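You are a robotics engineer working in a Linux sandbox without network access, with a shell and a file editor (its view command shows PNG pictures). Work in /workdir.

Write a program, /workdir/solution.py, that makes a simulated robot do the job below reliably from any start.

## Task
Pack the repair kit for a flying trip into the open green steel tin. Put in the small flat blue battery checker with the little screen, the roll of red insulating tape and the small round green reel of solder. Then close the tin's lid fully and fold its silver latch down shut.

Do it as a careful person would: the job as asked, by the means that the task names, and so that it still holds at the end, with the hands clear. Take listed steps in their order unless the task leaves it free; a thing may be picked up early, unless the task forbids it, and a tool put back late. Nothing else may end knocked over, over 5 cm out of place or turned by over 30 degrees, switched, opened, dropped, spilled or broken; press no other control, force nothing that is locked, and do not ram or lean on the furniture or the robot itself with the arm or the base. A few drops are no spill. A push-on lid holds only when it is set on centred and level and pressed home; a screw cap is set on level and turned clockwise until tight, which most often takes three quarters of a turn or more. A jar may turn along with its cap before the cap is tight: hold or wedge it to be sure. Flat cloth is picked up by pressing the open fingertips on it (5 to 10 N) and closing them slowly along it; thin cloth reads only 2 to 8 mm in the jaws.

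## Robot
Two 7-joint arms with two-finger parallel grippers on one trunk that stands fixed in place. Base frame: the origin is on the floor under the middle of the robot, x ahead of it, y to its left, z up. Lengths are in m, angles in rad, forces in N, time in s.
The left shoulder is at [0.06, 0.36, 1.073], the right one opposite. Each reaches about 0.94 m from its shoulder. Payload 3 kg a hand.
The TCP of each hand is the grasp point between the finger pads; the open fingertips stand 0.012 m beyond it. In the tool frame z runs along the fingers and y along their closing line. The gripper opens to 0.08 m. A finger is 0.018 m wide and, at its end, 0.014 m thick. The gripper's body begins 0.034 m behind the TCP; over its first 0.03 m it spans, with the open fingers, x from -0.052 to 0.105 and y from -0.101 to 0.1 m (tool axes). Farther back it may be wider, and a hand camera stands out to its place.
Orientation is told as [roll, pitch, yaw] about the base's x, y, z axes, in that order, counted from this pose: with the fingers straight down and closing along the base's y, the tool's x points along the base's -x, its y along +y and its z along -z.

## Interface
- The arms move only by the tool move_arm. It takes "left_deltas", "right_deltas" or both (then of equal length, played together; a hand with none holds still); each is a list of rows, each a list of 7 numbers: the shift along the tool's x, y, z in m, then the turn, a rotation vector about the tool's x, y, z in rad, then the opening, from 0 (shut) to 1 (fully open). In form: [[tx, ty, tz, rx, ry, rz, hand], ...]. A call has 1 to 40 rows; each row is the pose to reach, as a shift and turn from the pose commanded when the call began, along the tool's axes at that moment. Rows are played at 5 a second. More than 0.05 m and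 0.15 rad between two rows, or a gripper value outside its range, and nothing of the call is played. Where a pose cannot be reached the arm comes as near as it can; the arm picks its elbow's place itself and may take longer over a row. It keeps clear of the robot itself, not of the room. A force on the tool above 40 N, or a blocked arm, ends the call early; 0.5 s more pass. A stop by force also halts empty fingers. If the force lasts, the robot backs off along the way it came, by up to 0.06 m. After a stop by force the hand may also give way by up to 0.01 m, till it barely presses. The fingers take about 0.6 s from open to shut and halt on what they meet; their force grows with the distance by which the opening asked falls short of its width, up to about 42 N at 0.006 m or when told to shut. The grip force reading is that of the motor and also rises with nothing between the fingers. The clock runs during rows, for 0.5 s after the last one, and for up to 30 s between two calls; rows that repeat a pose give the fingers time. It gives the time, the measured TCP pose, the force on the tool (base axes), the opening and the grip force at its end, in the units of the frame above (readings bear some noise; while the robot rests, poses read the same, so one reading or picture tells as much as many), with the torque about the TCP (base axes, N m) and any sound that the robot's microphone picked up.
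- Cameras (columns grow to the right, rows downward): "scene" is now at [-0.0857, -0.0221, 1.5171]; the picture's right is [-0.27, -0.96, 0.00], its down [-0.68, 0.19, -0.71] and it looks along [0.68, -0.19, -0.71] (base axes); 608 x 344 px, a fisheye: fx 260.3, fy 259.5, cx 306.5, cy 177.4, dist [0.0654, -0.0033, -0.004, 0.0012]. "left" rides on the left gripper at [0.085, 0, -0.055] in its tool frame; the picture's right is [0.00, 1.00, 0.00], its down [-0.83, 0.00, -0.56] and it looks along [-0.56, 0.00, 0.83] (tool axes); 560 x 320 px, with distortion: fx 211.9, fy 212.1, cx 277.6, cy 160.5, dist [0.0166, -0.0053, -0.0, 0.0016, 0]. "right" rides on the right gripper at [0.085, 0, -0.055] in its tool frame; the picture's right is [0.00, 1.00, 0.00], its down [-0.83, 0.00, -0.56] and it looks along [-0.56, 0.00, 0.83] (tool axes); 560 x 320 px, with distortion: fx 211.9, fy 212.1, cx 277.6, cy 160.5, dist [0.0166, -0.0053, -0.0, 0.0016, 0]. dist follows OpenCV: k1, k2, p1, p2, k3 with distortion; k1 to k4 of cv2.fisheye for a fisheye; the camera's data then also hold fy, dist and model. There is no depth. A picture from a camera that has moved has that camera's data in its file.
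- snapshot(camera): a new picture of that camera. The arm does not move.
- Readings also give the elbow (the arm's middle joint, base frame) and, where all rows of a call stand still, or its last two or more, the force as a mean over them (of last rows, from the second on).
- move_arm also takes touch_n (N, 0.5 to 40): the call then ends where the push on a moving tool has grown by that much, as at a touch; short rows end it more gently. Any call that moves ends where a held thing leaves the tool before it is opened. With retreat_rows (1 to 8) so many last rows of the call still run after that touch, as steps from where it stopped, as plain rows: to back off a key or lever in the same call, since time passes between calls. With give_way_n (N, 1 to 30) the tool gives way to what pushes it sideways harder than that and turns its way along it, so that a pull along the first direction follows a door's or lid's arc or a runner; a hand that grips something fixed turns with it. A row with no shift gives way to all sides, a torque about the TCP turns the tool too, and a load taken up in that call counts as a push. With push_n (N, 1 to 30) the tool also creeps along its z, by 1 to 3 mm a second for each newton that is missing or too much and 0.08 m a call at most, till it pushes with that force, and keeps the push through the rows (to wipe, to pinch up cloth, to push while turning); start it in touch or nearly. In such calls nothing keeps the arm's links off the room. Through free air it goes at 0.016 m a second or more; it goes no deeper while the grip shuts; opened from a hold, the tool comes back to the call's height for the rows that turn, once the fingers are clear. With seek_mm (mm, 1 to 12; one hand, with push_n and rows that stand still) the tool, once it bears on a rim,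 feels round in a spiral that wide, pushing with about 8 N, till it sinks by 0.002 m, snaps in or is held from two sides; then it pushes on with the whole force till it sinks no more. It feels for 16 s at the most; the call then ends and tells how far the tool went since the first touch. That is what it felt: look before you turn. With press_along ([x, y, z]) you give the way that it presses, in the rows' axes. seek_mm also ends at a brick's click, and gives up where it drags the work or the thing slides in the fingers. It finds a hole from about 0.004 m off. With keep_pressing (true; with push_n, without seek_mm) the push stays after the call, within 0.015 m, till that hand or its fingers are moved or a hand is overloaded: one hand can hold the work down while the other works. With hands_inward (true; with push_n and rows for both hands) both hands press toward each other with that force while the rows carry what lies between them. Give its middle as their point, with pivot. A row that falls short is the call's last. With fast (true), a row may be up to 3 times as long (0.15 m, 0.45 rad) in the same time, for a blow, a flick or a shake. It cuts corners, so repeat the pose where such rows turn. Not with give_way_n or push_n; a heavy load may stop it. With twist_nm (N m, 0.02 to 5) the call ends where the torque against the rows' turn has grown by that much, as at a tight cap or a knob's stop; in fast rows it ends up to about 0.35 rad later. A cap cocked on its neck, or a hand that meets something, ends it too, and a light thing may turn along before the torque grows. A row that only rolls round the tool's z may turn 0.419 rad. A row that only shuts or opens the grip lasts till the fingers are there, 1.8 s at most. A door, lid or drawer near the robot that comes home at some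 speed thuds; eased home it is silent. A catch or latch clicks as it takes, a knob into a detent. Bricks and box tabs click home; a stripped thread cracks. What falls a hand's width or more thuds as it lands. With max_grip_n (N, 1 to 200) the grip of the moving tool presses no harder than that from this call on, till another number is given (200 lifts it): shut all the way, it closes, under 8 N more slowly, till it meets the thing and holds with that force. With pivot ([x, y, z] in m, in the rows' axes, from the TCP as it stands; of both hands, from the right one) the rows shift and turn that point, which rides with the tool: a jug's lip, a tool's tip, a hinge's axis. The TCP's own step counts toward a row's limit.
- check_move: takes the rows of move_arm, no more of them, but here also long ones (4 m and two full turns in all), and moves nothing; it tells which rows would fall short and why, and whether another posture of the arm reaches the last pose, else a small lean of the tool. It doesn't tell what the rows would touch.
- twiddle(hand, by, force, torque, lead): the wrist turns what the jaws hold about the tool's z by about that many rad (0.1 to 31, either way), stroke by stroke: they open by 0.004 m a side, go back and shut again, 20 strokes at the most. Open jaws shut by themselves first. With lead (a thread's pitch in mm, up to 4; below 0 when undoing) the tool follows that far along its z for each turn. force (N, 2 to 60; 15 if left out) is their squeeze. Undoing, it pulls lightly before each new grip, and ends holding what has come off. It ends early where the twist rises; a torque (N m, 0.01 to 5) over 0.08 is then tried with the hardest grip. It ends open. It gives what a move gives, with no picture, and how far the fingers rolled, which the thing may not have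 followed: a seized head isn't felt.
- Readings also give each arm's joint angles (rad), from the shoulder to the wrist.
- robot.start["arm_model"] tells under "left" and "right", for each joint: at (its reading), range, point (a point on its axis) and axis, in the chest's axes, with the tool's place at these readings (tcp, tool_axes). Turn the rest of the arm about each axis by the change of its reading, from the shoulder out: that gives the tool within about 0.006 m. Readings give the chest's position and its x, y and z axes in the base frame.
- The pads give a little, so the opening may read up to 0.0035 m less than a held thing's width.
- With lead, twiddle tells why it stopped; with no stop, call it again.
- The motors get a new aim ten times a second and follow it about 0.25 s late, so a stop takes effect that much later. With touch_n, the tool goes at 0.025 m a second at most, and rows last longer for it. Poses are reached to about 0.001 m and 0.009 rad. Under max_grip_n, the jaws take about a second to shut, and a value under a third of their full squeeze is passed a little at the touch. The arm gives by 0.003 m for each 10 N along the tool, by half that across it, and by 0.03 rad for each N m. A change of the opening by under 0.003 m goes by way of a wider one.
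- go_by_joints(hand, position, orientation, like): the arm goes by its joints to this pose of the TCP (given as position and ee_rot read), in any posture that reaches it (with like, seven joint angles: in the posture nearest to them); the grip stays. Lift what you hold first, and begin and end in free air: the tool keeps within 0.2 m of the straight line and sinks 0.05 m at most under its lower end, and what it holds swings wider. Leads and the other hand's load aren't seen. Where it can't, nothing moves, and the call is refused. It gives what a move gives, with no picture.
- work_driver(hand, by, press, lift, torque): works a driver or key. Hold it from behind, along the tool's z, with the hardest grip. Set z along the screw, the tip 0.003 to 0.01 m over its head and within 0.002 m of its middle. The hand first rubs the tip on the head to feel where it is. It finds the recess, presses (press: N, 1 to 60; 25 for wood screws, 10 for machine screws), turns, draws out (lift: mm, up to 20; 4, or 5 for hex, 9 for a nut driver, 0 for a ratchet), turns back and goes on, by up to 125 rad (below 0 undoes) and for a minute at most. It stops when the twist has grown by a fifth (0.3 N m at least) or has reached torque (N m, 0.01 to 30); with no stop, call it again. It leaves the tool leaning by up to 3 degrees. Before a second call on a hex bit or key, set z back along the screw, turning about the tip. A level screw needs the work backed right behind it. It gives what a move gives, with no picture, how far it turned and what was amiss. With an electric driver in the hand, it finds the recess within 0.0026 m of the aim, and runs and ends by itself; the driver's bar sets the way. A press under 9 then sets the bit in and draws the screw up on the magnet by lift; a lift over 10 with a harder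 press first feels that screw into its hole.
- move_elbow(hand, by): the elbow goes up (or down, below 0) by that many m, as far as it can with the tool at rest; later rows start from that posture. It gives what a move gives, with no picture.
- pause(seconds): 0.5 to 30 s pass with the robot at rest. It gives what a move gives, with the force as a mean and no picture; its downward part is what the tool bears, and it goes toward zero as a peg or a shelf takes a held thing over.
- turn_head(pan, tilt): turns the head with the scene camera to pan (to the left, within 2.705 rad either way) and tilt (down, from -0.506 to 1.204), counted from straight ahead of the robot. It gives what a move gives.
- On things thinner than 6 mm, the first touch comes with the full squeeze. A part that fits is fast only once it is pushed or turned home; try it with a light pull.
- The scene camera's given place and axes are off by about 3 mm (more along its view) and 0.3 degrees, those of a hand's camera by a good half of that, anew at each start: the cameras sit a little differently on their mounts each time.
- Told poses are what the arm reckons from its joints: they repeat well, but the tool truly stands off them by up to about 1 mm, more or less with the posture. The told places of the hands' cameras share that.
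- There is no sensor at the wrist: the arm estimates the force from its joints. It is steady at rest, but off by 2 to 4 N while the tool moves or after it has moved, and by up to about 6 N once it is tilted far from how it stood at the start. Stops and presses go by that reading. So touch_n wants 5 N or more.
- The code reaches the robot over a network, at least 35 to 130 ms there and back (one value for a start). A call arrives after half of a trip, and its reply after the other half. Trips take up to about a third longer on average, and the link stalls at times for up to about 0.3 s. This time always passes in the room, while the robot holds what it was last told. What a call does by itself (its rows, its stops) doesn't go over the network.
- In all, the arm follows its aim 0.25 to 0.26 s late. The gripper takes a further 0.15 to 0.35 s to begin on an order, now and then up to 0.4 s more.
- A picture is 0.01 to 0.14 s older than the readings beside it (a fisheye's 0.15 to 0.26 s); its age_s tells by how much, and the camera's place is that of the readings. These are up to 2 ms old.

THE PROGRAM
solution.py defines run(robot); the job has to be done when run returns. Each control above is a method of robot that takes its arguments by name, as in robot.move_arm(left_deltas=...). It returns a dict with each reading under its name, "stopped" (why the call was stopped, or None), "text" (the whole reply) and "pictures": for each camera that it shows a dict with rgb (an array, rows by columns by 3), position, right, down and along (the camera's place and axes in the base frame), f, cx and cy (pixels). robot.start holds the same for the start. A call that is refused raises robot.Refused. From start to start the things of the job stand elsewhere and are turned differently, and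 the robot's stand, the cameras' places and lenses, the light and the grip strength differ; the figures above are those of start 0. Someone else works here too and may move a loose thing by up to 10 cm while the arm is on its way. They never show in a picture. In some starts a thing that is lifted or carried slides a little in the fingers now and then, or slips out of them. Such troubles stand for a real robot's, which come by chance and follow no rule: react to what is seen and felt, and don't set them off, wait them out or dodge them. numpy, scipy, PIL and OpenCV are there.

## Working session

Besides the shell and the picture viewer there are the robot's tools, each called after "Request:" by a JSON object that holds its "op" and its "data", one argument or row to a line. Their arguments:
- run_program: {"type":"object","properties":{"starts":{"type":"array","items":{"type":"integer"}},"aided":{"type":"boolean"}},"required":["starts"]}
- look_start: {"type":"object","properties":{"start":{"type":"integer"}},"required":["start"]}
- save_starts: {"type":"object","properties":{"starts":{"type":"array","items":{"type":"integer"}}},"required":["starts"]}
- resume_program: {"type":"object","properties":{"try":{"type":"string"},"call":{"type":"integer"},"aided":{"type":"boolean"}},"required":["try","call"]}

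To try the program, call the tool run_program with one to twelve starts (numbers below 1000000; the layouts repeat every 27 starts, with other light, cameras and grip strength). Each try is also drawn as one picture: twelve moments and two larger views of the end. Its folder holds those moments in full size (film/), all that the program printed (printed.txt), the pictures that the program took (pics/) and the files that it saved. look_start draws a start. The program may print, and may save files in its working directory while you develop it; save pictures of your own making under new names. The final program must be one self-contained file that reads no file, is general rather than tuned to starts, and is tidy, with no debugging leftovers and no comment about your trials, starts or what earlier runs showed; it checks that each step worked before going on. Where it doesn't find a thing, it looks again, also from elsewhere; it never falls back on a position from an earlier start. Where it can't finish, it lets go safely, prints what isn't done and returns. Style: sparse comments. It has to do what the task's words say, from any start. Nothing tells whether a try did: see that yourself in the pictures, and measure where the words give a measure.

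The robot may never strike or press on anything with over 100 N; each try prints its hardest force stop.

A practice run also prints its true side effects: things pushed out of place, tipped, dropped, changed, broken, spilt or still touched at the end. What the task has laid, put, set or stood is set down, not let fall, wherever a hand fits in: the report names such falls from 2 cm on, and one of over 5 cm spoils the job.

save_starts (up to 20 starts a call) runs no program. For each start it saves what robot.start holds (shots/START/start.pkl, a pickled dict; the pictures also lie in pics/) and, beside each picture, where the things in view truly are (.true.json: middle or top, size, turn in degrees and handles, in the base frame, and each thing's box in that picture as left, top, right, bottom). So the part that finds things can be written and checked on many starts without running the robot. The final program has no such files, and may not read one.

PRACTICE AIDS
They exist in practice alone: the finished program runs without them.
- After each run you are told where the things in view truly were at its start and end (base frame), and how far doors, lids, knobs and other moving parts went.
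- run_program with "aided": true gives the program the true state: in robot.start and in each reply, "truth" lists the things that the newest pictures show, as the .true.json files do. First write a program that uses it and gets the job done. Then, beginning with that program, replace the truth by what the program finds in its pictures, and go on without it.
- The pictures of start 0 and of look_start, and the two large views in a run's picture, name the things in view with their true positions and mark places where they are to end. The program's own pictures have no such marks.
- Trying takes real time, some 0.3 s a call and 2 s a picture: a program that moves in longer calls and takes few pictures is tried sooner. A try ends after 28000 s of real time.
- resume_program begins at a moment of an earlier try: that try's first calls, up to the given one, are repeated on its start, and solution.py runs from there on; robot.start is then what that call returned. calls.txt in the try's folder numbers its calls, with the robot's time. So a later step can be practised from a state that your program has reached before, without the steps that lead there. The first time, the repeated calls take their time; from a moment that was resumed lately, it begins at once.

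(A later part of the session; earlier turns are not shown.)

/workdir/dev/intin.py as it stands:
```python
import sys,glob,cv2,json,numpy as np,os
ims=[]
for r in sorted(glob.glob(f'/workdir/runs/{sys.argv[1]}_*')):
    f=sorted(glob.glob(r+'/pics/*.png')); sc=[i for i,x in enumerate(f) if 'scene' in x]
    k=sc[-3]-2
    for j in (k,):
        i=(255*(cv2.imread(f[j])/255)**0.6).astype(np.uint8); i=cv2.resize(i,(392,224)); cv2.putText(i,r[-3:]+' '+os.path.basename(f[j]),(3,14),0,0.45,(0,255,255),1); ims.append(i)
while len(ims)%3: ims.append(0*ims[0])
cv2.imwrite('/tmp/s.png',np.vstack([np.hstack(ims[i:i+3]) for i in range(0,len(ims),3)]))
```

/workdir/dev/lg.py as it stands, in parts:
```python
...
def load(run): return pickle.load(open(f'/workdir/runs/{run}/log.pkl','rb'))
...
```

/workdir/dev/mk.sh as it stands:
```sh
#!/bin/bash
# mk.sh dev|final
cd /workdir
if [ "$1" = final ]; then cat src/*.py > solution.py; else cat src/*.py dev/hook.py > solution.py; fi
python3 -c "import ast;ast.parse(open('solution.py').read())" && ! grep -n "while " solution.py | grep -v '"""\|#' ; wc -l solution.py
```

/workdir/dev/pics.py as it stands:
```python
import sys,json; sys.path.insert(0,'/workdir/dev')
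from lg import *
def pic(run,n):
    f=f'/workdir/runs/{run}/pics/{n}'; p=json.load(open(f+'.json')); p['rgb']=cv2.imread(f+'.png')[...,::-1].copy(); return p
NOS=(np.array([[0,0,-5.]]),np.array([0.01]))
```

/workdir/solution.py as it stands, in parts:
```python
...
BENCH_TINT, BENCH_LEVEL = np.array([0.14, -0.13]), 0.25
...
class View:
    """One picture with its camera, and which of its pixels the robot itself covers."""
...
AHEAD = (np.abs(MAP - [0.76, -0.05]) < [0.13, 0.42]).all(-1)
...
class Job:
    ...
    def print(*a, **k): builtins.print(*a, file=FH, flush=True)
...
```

```bash
cd /workdir; dev/mk.sh final; cmp solution.py /tmp/solution_v21.py && echo same; grep -n "fell short" -B12 -A6 runs/028_start270/dev.log | cut -c1-190; grep -n "> drag" -A16 runs/028_start270/dev.log | cut -c1-190 | head -30; tail -1 runs/028_start270/dev.log
```

```text
466:            while chain[-1] != 1:
1878 solution.py
same
19-  > park ['left'] sim=161 real=355
20-      175.8 move right rows=5  p=[0.3305, -0.4393, 1.3998] r=[0.0, 0.0, 0.0] F=[-0.5, -0.2, -1.1] w=0.0  
21-      178.0 go_b right dq=0.03  p=[0.5419, -0.3425, 1.332] r=[8.0, -9.0, 36.0] F=[1.1, 0.6, -1.1] w=0.0  
22-      180.1 go_b right dq=0.03  p=[0.6869, -0.1742, 1.1992] r=[8.0, -22.0, 65.0] F=[-0.8, 1.1, -0.7] w=0.0  
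23-      181.6 go_b right dq=0.04  p=[0.7302, 0.011, 1.0066] r=[-0.0, -30.0, 90.0] F=[-0.3, 2.4, -0.2] w=0.0  
24-    view#6 right tint=[ 0.14 -0.16]
25-    fit_reel n=1 m=0.99 [0.727 0.057 0.9   0.   ] 
26-    fit_reel n=1 m=0.99 [0.727 0.057 0.9   0.   ] 
27-      185.4 move right rows=15 {'touch_n': 8} p=[0.7269, 0.0445, 0.9473] r=[-0.0, -30.0, 90.0] F=[-1.8, -0.4, 0.3] w=0.0  
28-      188.7 move right rows=15 {'touch_n': 6} p=[0.7264, 0.0509, 0.937] r=[-0.0, -30.0, 90.0] F=[-1.3, 1.1, 0.9] w=0.0 stopped in row 13 (right hand): the force on the tool change 
29-      194.0 move right rows=24 {'push_n': 7} p=[0.7089, -0.0505, 0.9364] r=[-1.0, -30.0, 91.0] F=[-0.8, 5.4, 15.1] w=0.0  
30-      196.5 move right rows=6  p=[0.7073, -0.0981, 0.9981] r=[1.0, -30.0, 90.0] F=[-1.0, 1.2, -0.4] w=0.0  
31:Trouble: the right hand was stopped (the arm fell short).
32-  > recover [] sim=196 real=408
33-  > search ['reel'] sim=196 real=408
34-  > park ['left'] sim=196 real=408
35-  > park ['right'] sim=196 real=408
36-      197.8 go_b right dq=0.01  p=[0.6549, -0.2333, 1.1793] r=[8.0, -21.0, 65.0] F=[-1.2, 0.8, -1.4] w=0.0  
37-      199.3 go_b right dq=0.01  p=[0.5222, -0.3612, 1.3154] r=[8.0, -9.0, 37.0] F=[-0.4, 0.5, 0.0] w=0.0  
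18:  > drag ['reel'] sim=161 real=355
19-  > park ['left'] sim=161 real=355
20-      175.8 move right rows=5  p=[0.3305, -0.4393, 1.3998] r=[0.0, 0.0, 0.0] F=[-0.5, -0.2, -1.1] w=0.0  
21-      178.0 go_b right dq=0.03  p=[0.5419, -0.3425, 1.332] r=[8.0, -9.0, 36.0] F=[1.1, 0.6, -1.1] w=0.0  
22-      180.1 go_b right dq=0.03  p=[0.6869, -0.1742, 1.1992] r=[8.0, -22.0, 65.0] F=[-0.8, 1.1, -0.7] w=0.0  
23-      181.6 go_b right dq=0.04  p=[0.7302, 0.011, 1.0066] r=[-0.0, -30.0, 90.0] F=[-0.3, 2.4, -0.2] w=0.0  
24-    view#6 right tint=[ 0.14 -0.16]
25-    fit_reel n=1 m=0.99 [0.727 0.057 0.9   0.   ] 
26-    fit_reel n=1 m=0.99 [0.727 0.057 0.9   0.   ] 
27-      185.4 move right rows=15 {'touch_n': 8} p=[0.7269, 0.0445, 0.9473] r=[-0.0, -30.0, 90.0] F=[-1.8, -0.4, 0.3] w=0.0  
28-      188.7 move right rows=15 {'touch_n': 6} p=[0.7264, 0.0509, 0.937] r=[-0.0, -30.0, 90.0] F=[-1.3, 1.1, 0.9] w=0.0 stopped in row 13 (right hand): the force on the tool change 
29-      194.0 move right rows=24 {'push_n': 7} p=[0.7089, -0.0505, 0.9364] r=[-1.0, -30.0, 91.0] F=[-0.8, 5.4, 15.1] w=0.0  
30-      196.5 move right rows=6  p=[0.7073, -0.0981, 0.9981] r=[1.0, -30.0, 90.0] F=[-1.0, 1.2, -0.4] w=0.0  
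31-Trouble: the right hand was stopped (the arm fell short).
32-  > recover [] sim=196 real=408
33-  > search ['reel'] sim=196 real=408
34-  > park ['left'] sim=196 real=408
real=604 cpu=22
```

Request:
{"op": "run_program", "data": {
  "starts": [291,292,293,294,295,296,297,302,305]
}}

```text
start 291: the program ran to its end; ended at 228 s after 116 calls; force stops 0; side effects: none; picture: runs/029_start291/film.png
truly, at the start (base frame, m): pack checker middle [0.663, 0.248, 0.913], turned 6.0 degrees; steel battery tin middle [0.721, -0.021, 0.967], turned -69.0 degrees; insulating tape middle [0.833, -0.361, 0.909], turned -11.0 degrees; solder reel middle [0.703, -0.368, 0.911], turned 96.0 degrees; battery tin lid middle [0.796, 0.007, 1.104], turned to 98.0 degrees (shut 0.0, open 98.0); battery tin latch middle [0.817, 0.015, 1.191], turned to 100.0 degrees (shut 0.0, open 100.0)
truly, at the end (base frame, m): steel battery tin middle [0.719, -0.02, 0.967], turned -70.0 degrees; battery tin lid middle [0.72, -0.019, 1.038], turned to -0.0 degrees (shut 0.0, open 98.0); battery tin latch middle [0.654, -0.043, 1.011], turned to 0.1 degrees (shut 0.0, open 100.0)
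truly, parts that move: battery tin lid turns from 0 (shut) to 98 (open) degrees: 98 at the start, -0 to 98 on the way, -0 at the end; battery tin latch turns from 0 (shut) to 100 (open) degrees: 100 at the start, 0.1 to 100 on the way, 0.1 at the end; case clip turns from 0 (shut) to 90 (open) degrees: -0 at the start, -0 to -0 on the way, -0 at the end; kitchen scale tare button slides from 0 (shut) to 2 (open) mm: -0 at the start, -0 to -0 on the way, -0 at the end; second drone motor turns from 0 (shut) to 360 (open) degrees: -0 at the start, -0 to -0 on the way, -0 at the end; second drone motor turns from 0 (shut) to 360 (open) degrees: -0 at the start, -0 to -0 on the way, -0 at the end; second drone motor turns from 0 (shut) to 360 (open) degrees: -0 at the start, -0 to -0 on the way, -0 at the end; second drone motor turns from 0 (shut) to 360 (open) degrees: -0 at the start, -0 to -0 on the way, -0 at the end
Trouble: the right hand was stopped (stopped in row 6 (right hand): the held thing left the tool; the commanded pose is now the measured one).
The kit is packed and the tin is latched.

start 292: the program ran to its end; ended at 181 s after 92 calls; force stops 0; side effects: pack checker was let fall 3 cm into its place; picture: runs/029_start292/film.png
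truly, at the start (base frame, m): pack checker middle [0.621, 0.274, 0.913], turned 27.0 degrees; steel battery tin middle [0.616, -0.141, 0.967], turned 13.0 degrees; insulating tape middle [0.635, -0.35, 0.909], turned 20.0 degrees; solder reel middle [0.592, -0.439, 0.911], turned -90.0 degrees; battery tin lid middle [0.598, -0.063, 1.104], turned to 98.0 degrees (shut 0.0, open 98.0); battery tin latch middle [0.594, -0.041, 1.191], turned to 100.0 degrees (shut 0.0, open 100.0)
truly, at the end (base frame, m): pack checker middle [0.618, -0.147, 0.917], turned -160.0 degrees; steel battery tin middle [0.616, -0.141, 0.967], turned 12.0 degrees; battery tin lid middle [0.616, -0.14, 1.038], turned to -0.0 degrees (shut 0.0, open 98.0); battery tin latch middle [0.631, -0.209, 1.011], turned to 0.1 degrees (shut 0.0, open 100.0)
truly, parts that move: battery tin lid turns from 0 (shut) to 98 (open) degrees: 98 at the start, -0 to 98 on the way, -0 at the end; battery tin latch turns from 0 (shut) to 100 (open) degrees: 100 at the start, 0.1 to 100 on the way, 0.1 at the end; second drone motor turns from 0 (shut) to 360 (open) degrees: -0 at the start, -0 to -0 on the way, -0 at the end; kitchen scale tare button slides from 0 (shut) to 2 (open) mm: -0 at the start, -0 to -0 on the way, -0 at the end; case clip turns from 0 (shut) to 90 (open) degrees: -0 at the start, -0 to -0 on the way, -0 at the end; second drone motor turns from 0 (shut) to 360 (open) degrees: -0 at the start, -0 to -0 on the way, -0 at the end; second drone motor turns from 0 (shut) to 360 (open) degrees: -0 at the start, -0 to -0 on the way, -0 at the end; second drone motor turns from 0 (shut) to 360 (open) degrees: -0 at the start, -0 to -0 on the way, -0 at the end
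The kit is packed and the tin is latched.

start 293: the program ran to its end; ended at 209 s after 106 calls; force stops 0; side effects: pack checker was let fall 2 cm into its place; picture: runs/029_start293/film.png
truly, at the start (base frame, m): pack checker middle [0.685, 0.265, 0.913], turned -67.0 degrees; steel battery tin middle [0.716, 0.025, 0.967], turned 12.0 degrees; insulating tape middle [0.717, -0.223, 0.909], turned 176.0 degrees; solder reel middle [0.838, -0.349, 0.911], turned 121.0 degrees; battery tin lid middle [0.699, 0.103, 1.104], turned to 98.0 degrees (shut 0.0, open 98.0); battery tin latch middle [0.695, 0.125, 1.191], turned to 100.0 degrees (shut 0.0, open 100.0)
truly, at the end (base frame, m): steel battery tin middle [0.716, 0.026, 0.967], turned 11.0 degrees; battery tin lid middle [0.716, 0.027, 1.038], turned to -0.0 degrees (shut 0.0, open 98.0); battery tin latch middle [0.73, -0.042, 1.011], turned to 0.1 degrees (shut 0.0, open 100.0)
truly, parts that move: battery tin lid turns from 0 (shut) to 98 (open) degrees: 98 at the start, -0 to 98 on the way, -0 at the end; battery tin latch turns from 0 (shut) to 100 (open) degrees: 100 at the start, 0.1 to 100 on the way, 0.1 at the end; case clip turns from 0 (shut) to 90 (open) degrees: -0 at the start, -0 to -0 on the way, -0 at the end; heat-shrink case lid turns from 0 (shut) to 100 (open) degrees: -0 at the start, -0 to -0 on the way, -0 at the end; second drone motor turns from 0 (shut) to 360 (open) degrees: -0 at the start, -0 to -0 on the way, -0 at the end; second drone motor turns from 0 (shut) to 360 (open) degrees: -0 at the start, -0 to -0 on the way, -0 at the end; second drone motor turns from 0 (shut) to 360 (open) degrees: -0 at the start, -0 to -0 on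 the way, -0 at the end; second drone motor turns from 0 (shut) to 360 (open) degrees: -0 at the start, -0 to -0 on the way, -0 at the end
The kit is packed and the tin is latched.

start 294: the program ran to its end; ended at 245 s after 116 calls; force stops 0; side effects: pack checker was let fall 2 cm into its place; picture: runs/029_start294/film.png
truly, at the start (base frame, m): pack checker middle [0.663, 0.216, 0.913], turned 99.0 degrees; steel battery tin middle [0.707, 0.03, 0.967], turned 155.0 degrees; insulating tape middle [0.641, -0.253, 0.909], turned -167.0 degrees; solder reel middle [0.673, -0.454, 0.911], turned 83.0 degrees; battery tin lid middle [0.673, -0.042, 1.104], turned to 98.0 degrees (shut 0.0, open 98.0); battery tin latch middle [0.663, -0.063, 1.191], turned to 100.0 degrees (shut 0.0, open 100.0)
truly, at the end (base frame, m): steel battery tin middle [0.717, 0.028, 0.967], turned 154.0 degrees; battery tin lid middle [0.716, 0.027, 1.038], turned to -0.0 degrees (shut 0.0, open 98.0); battery tin latch middle [0.747, 0.09, 1.011], turned to 0.1 degrees (shut 0.0, open 100.0)
truly, parts that move: battery tin lid turns from 0 (shut) to 98 (open) degrees: 98 at the start, -0 to 98 on the way, -0 at the end; battery tin latch turns from 0 (shut) to 100 (open) degrees: 100 at the start, 0.1 to 100 on the way, 0.1 at the end; case clip turns from 0 (shut) to 90 (open) degrees: -0 at the start, -0 to -0 on the way, -0 at the end; second drone motor turns from 0 (shut) to 360 (open) degrees: -0 at the start, -0 to -0 on the way, -0 at the end; second drone motor turns from 0 (shut) to 360 (open) degrees: -0 at the start, -0 to -0 on the way, -0 at the end; second drone motor turns from 0 (shut) to 360 (open) degrees: -0 at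 the start, -0 to -0 on the way, -0 at the end; second drone motor turns from 0 (shut) to 360 (open) degrees: -0 at the start, -0 to -0 on the way, -0 at the end; second drone motor turns from 0 (shut) to 360 (open) degrees: -0 at the start, -0 to -0 on the way, -0 at the end
The kit is packed and the tin is latched.

start 295: the program ran to its end; ended at 249 s after 124 calls; force stops 0; side effects: pack checker was let fall 3 cm into its place; picture: runs/029_start295/film.png
truly, at the start (base frame, m): pack checker middle [0.715, 0.333, 0.913], turned -128.0 degrees; steel battery tin middle [0.706, 0.014, 0.967], turned -137.0 degrees; insulating tape middle [0.601, -0.438, 0.909], turned 83.0 degrees; solder reel middle [0.785, -0.166, 0.911], turned -134.0 degrees; battery tin lid middle [0.76, -0.044, 1.104], turned to 98.0 degrees (shut 0.0, open 98.0); battery tin latch middle [0.775, -0.061, 1.191], turned to 100.0 degrees (shut 0.0, open 100.0)
truly, at the end (base frame, m): steel battery tin middle [0.707, 0.017, 0.967], turned -138.0 degrees; battery tin lid middle [0.708, 0.016, 1.038], turned to -0.0 degrees (shut 0.0, open 98.0); battery tin latch middle [0.661, 0.068, 1.011], turned to 0.1 degrees (shut 0.0, open 100.0)
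truly, parts that move: battery tin lid turns from 0 (shut) to 98 (open) degrees: 98 at the start, -0 to 98 on the way, -0 at the end; battery tin latch turns from 0 (shut) to 100 (open) degrees: 100 at the start, 0.1 to 100 on the way, 0.1 at the end; case clip turns from 0 (shut) to 90 (open) degrees: -0 at the start, -0 to -0 on the way, -0 at the end; key ring turns from -5 (shut) to 150 (open) degrees: -0.5 at the start, -0.5 to -0.5 on the way, -0.5 at the end; kitchen scale tare button slides from 0 (shut) to 2 (open) mm: -0 at the start, -0 to -0 on the way, -0 at the end; second drone motor turns from 0 (shut) to 360 (open) degrees: -0 at the start, -0 to -0 on the way, -0 at the end; second drone motor turns from 0 (shut) to 360 (open) degrees: -0 at the start, -0 to -0 on the way, -0 at the end; second drone motor turns from 0 (shut) to 360 (open) degrees: -0 at the start, -0 to -0 on the way, -0 at the end
Trouble: the checker is not to be seen where it was.
The kit is packed and the tin is latched.

start 296: the program ran to its end; ended at 184 s after 94 calls; force stops 0; side effects: none; picture: runs/029_start296/film.png
truly, at the start (base frame, m): pack checker middle [0.243, 0.712, 0.913], turned -77.0 degrees; steel battery tin middle [0.381, 0.532, 0.967], turned -156.0 degrees; insulating tape middle [0.8, 0.193, 0.909], turned -93.0 degrees; solder reel middle [0.496, 0.28, 0.911], turned -49.0 degrees; battery tin lid middle [0.414, 0.46, 1.104], turned to 98.0 degrees (shut 0.0, open 98.0); battery tin latch middle [0.424, 0.439, 1.191], turned to 100.0 degrees (shut 0.0, open 100.0)
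truly, at the end (base frame, m): steel battery tin middle [0.383, 0.533, 0.967], turned -155.0 degrees; battery tin lid middle [0.383, 0.532, 1.038], turned to -0.0 degrees (shut 0.0, open 98.0); battery tin latch middle [0.353, 0.596, 1.011], turned to 0.1 degrees (shut 0.0, open 100.0)
truly, parts that move: battery tin lid turns from 0 (shut) to 98 (open) degrees: 98 at the start, -0 to 98 on the way, -0 at the end; battery tin latch turns from 0 (shut) to 100 (open) degrees: 100 at the start, 0.1 to 100 on the way, 0.1 at the end; kitchen scale tare button slides from 0 (shut) to 2 (open) mm: -0 at the start, -0 to -0 on the way, -0 at the end; second drone motor turns from 0 (shut) to 360 (open) degrees: -0 at the start, -0 to -0 on the way, -0 at the end; second drone motor turns from 0 (shut) to 360 (open) degrees: -0 at the start, -0 to -0 on the way, -0 at the end; second drone motor turns from 0 (shut) to 360 (open) degrees: -0 at the start, -0 to -0 on the way, -0 at the end; second drone motor turns from 0 (shut) to 360 (open) degrees: -0 at the start, -0 to -0 on the way, -0 at the end; second drone motor turns from 0 (shut) to 360 (open) degrees: -0 at the start, -0 to -0 on the way, -0 at the end
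The kit is packed and the tin is latched.

start 297: the program ran to its end; ended at 194 s after 96 calls; force stops 0; side effects: none; picture: runs/029_start297/film.png
truly, at the start (base frame, m): pack checker middle [0.683, 0.366, 0.913], turned -125.0 degrees; steel battery tin middle [0.66, 0.138, 0.967], turned 6.0 degrees; insulating tape middle [0.638, -0.229, 0.909], turned -160.0 degrees; solder reel middle [0.786, -0.368, 0.911], turned -122.0 degrees; battery tin lid middle [0.652, 0.217, 1.104], turned to 98.0 degrees (shut 0.0, open 98.0); battery tin latch middle [0.649, 0.24, 1.191], turned to 100.0 degrees (shut 0.0, open 100.0)
truly, at the end (base frame, m): steel battery tin middle [0.66, 0.138, 0.967], turned 7.0 degrees; battery tin lid middle [0.66, 0.139, 1.038], turned to -0.0 degrees (shut 0.0, open 98.0); battery tin latch middle [0.668, 0.07, 1.011], turned to 0.1 degrees (shut 0.0, open 100.0)
truly, parts that move: battery tin lid turns from 0 (shut) to 98 (open) degrees: 98 at the start, -0 to 98 on the way, -0 at the end; battery tin latch turns from 0 (shut) to 100 (open) degrees: 100 at the start, 0.1 to 100 on the way, 0.1 at the end; case clip turns from 0 (shut) to 90 (open) degrees: -0 at the start, -0 to -0 on the way, -0 at the end; kitchen scale tare button slides from 0 (shut) to 2 (open) mm: -0 at the start, -0 to -0 on the way, -0 at the end; second drone motor turns from 0 (shut) to 360 (open) degrees: -0 at the start, -0 to -0 on the way, -0 at the end; second drone motor turns from 0 (shut) to 360 (open) degrees: -0 at the start, -0 to -0 on the way, -0 at the end; second drone motor turns from 0 (shut) to 360 (open) degrees: -0 at the start, -0 to -0 on the way, -0 at the end; second drone motor turns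 from 0 (shut) to 360 (open) degrees: -0 at the start, -0 to -0 on the way, -0 at the end
The kit is packed and the tin is latched.

start 302: the program ran to its end; ended at 192 s after 94 calls; force stops 0; side effects: pack checker was let fall 2 cm into its place; picture: runs/029_start302/film.png
truly, at the start (base frame, m): pack checker middle [0.732, 0.336, 0.913], turned -37.0 degrees; steel battery tin middle [0.749, 0.037, 0.967], turned -69.0 degrees; insulating tape middle [0.721, -0.441, 0.909], turned -39.0 degrees; solder reel middle [0.845, -0.176, 0.911], turned 113.0 degrees; battery tin lid middle [0.824, 0.065, 1.104], turned to 98.0 degrees (shut 0.0, open 98.0); battery tin latch middle [0.845, 0.074, 1.191], turned to 100.0 degrees (shut 0.0, open 100.0)
truly, at the end (base frame, m): steel battery tin middle [0.748, 0.033, 0.967], turned -69.0 degrees; battery tin lid middle [0.749, 0.034, 1.038], turned to -0.0 degrees (shut 0.0, open 98.0); battery tin latch middle [0.684, 0.008, 1.011], turned to 0.1 degrees (shut 0.0, open 100.0)
truly, parts that move: battery tin lid turns from 0 (shut) to 98 (open) degrees: 98 at the start, -0 to 98 on the way, -0 at the end; battery tin latch turns from 0 (shut) to 100 (open) degrees: 100 at the start, 0.1 to 100 on the way, 0.1 at the end; case clip turns from 0 (shut) to 90 (open) degrees: -0 at the start, -0 to -0 on the way, -0 at the end; kitchen scale tare button slides from 0 (shut) to 2 (open) mm: -0 at the start, -0 to -0 on the way, -0 at the end; key ring turns from -5 (shut) to 150 (open) degrees: -0.5 at the start, -0.5 to -0.5 on the way, -0.5 at the end; second drone motor turns from 0 (shut) to 360 (open) degrees: -0 at the start, -0 to -0 on the way, -0 at the end;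 second drone motor turns from 0 (shut) to 360 (open) degrees: -0 at the start, -0 to -0 on the way, -0 at the end; second drone motor turns from 0 (shut) to 360 (open) degrees: -0 at the start, -0 to -0 on the way, -0 at the end
The kit is packed and the tin is latched.

start 305: the program ran to its end; ended at 192 s after 94 calls; force stops 0; side effects: none; picture: runs/029_start305/film.png
truly, at the start (base frame, m): pack checker middle [0.793, 0.369, 0.913], turned 87.0 degrees; steel battery tin middle [0.738, -0.051, 0.967], turned -34.0 degrees; insulating tape middle [0.764, -0.428, 0.909], turned -178.0 degrees; solder reel middle [0.763, -0.211, 0.911], turned 102.0 degrees; battery tin lid middle [0.783, 0.016, 1.104], turned to 98.0 degrees (shut 0.0, open 98.0); battery tin latch middle [0.795, 0.034, 1.191], turned to 100.0 degrees (shut 0.0, open 100.0)
truly, at the end (base frame, m): pack checker middle [0.736, -0.059, 0.917], turned 144.0 degrees; steel battery tin middle [0.731, -0.046, 0.967], turned -35.0 degrees; solder reel middle [0.722, -0.057, 0.959], turned 95.0 degrees; battery tin lid middle [0.732, -0.046, 1.038], turned to -0.0 degrees (shut 0.0, open 98.0); battery tin latch middle [0.692, -0.103, 1.011], turned to 0.1 degrees (shut 0.0, open 100.0)
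truly, parts that move: battery tin lid turns from 0 (shut) to 98 (open) degrees: 98 at the start, -0 to 98 on the way, -0 at the end; battery tin latch turns from 0 (shut) to 100 (open) degrees: 100 at the start, 0.1 to 100 on the way, 0.1 at the end; case clip turns from 0 (shut) to 90 (open) degrees: -0 at the start, -0 to -0 on the way, -0 at the end; kitchen scale tare button slides from 0 (shut) to 2 (open) mm: -0 at the start, -0 to -0 on the way, -0 at the end; key ring turns from -5 (shut) to 150 (open) degrees: -0.5 at the start, -0.5 to -0.5 on the way, -0.5 at the end; second drone motor turns from 0 (shut) to 360 (open) degrees: -0 at the start, -0 to -0 on the way, -0 at the end; second drone motor turns from 0 (shut) to 360 (open) degrees: -0 at the start, -0 to -0 on the way, -0 at the end; second drone motor turns from 0 (shut) to 360 (open) degrees: -0 at the start, -0 to -0 on the way, -0 at the end
The kit is packed and the tin is latched.
```

```bash
cd /workdir; python3 dev/intin.py 029; cat > /tmp/c.py <<'E'
import sys; sys.path.insert(0,'/workdir/dev')
from pics import *
L=load('024_start269')
for r in ('029_start296','024_start269'):
    f=[os.path.basename(x)[:-4] for x in sorted(glob.glob(f'runs/{r}/pics/*.png'))][3:6]
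    for n,k in zip(f,(3,4,5)):
        out=[]
        for gain,cast in ((1,0),(0.7,0),(1,-0.12),(0.7,-0.12),(1,0.1)):
            p=pic(r,n); p['rgb']=np.clip(p['rgb']*gain*np.exp([cast,0,-cast]),0,255)
            out.append((View(p,L[k]['spheres'],BENCH_TINT,AHEAD).tint-[cast,-cast]).round(2))
        print(r,n,*out)
E
OMP_NUM_THREADS=1 timeout 60 python3 /tmp/c.py; cmp solution.py /tmp/solution_v21.py && echo same
```

```text
029_start296 003_left [ 0.07 -0.09] [ 0.05 -0.12] [ 0.07 -0.1 ] [ 0.05 -0.13] [ 0.06 -0.08]
029_start296 004_right [ 0.12 -0.15] [ 0.12 -0.14] [ 0.13 -0.16] [ 0.13 -0.15] [ 0.12 -0.14]
029_start296 007_scene [ 0.17 -0.22] [ 0.17 -0.21] [ 0.18 -0.23] [ 0.18 -0.22] [ 0.17 -0.21]
024_start269 003_left [ 0.18 -0.16] [ 0.16 -0.15] [ 0.18 -0.17] [ 0.16 -0.16] [ 0.17 -0.15]
024_start269 004_right [ 0.28 -0.23] [ 0.27 -0.22] [ 0.29 -0.24] [ 0.28 -0.24] [ 0.27 -0.22]
024_start269 007_scene [ 0.18 -0.16] [ 0.17 -0.16] [ 0.19 -0.17] [ 0.18 -0.17] [ 0.18 -0.16]
same
```

View /tmp/s.png

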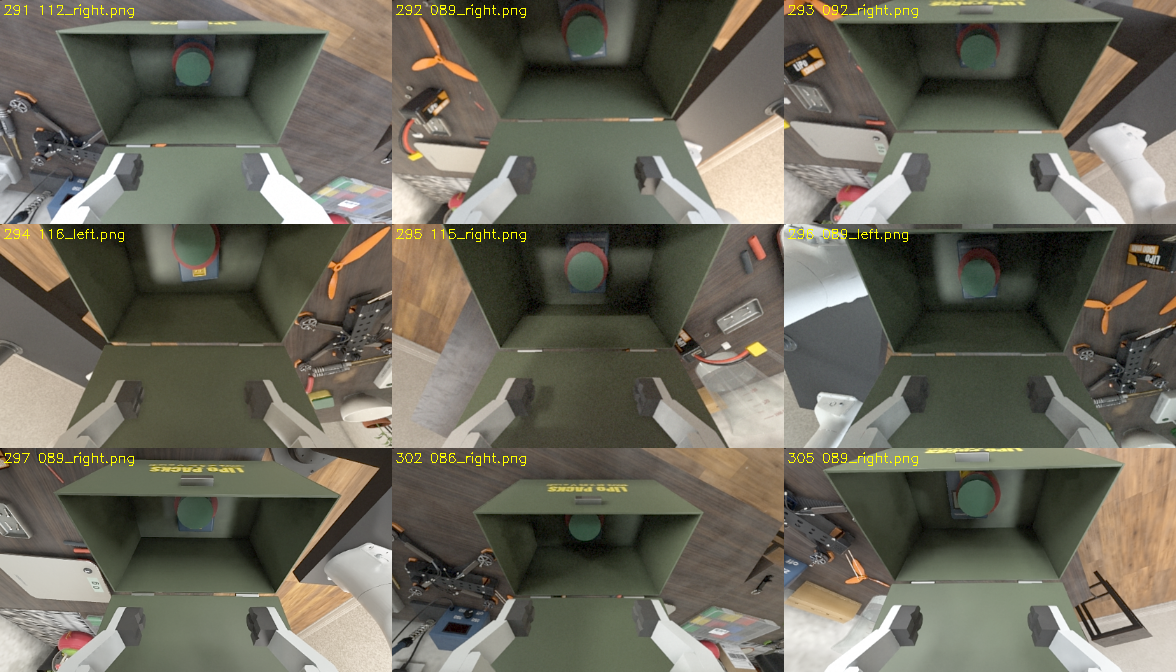

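View /workdir/runs/029_start296/film.png

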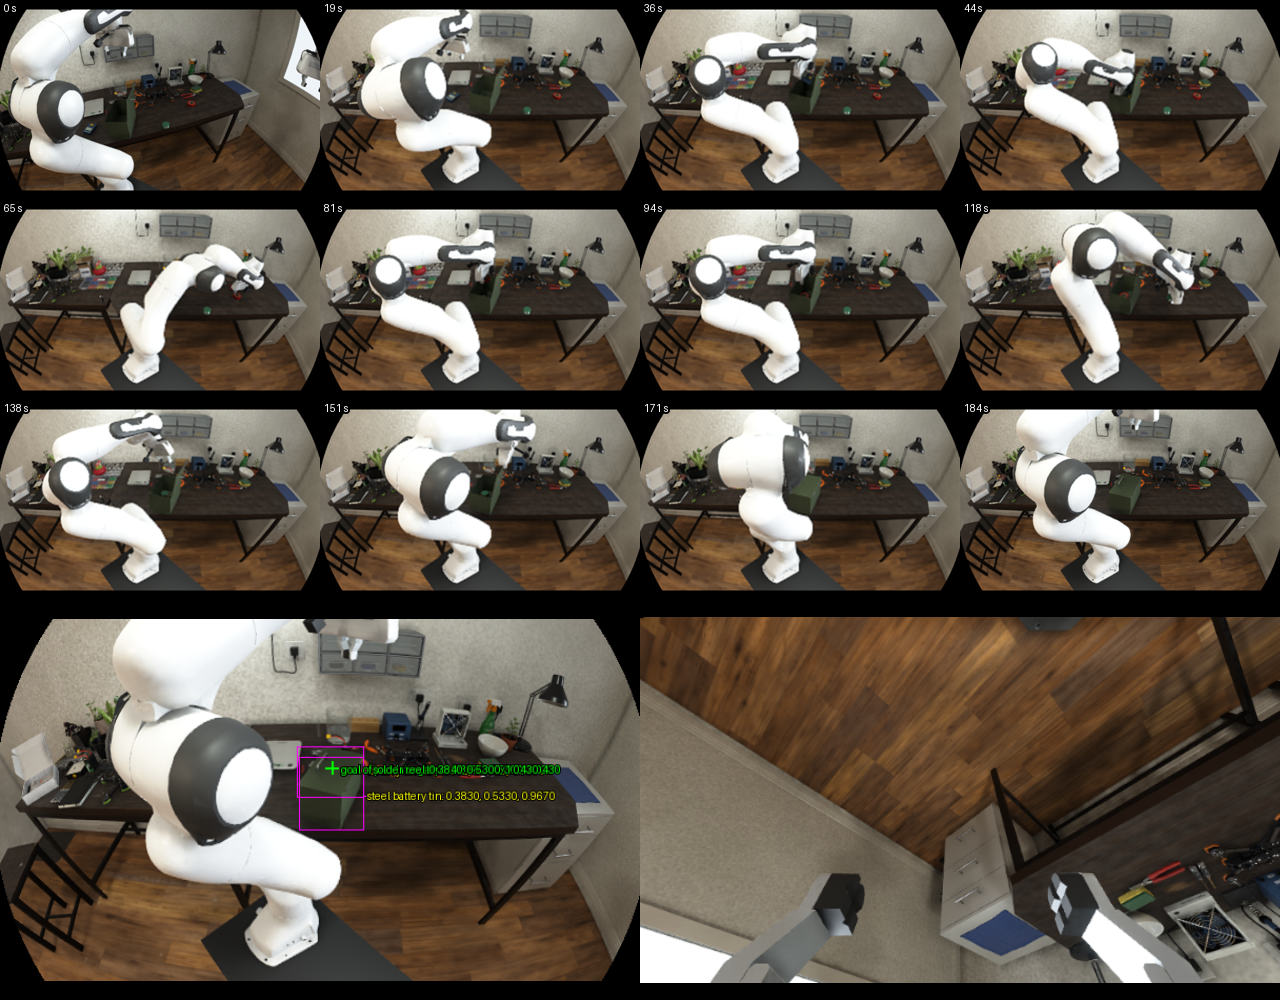

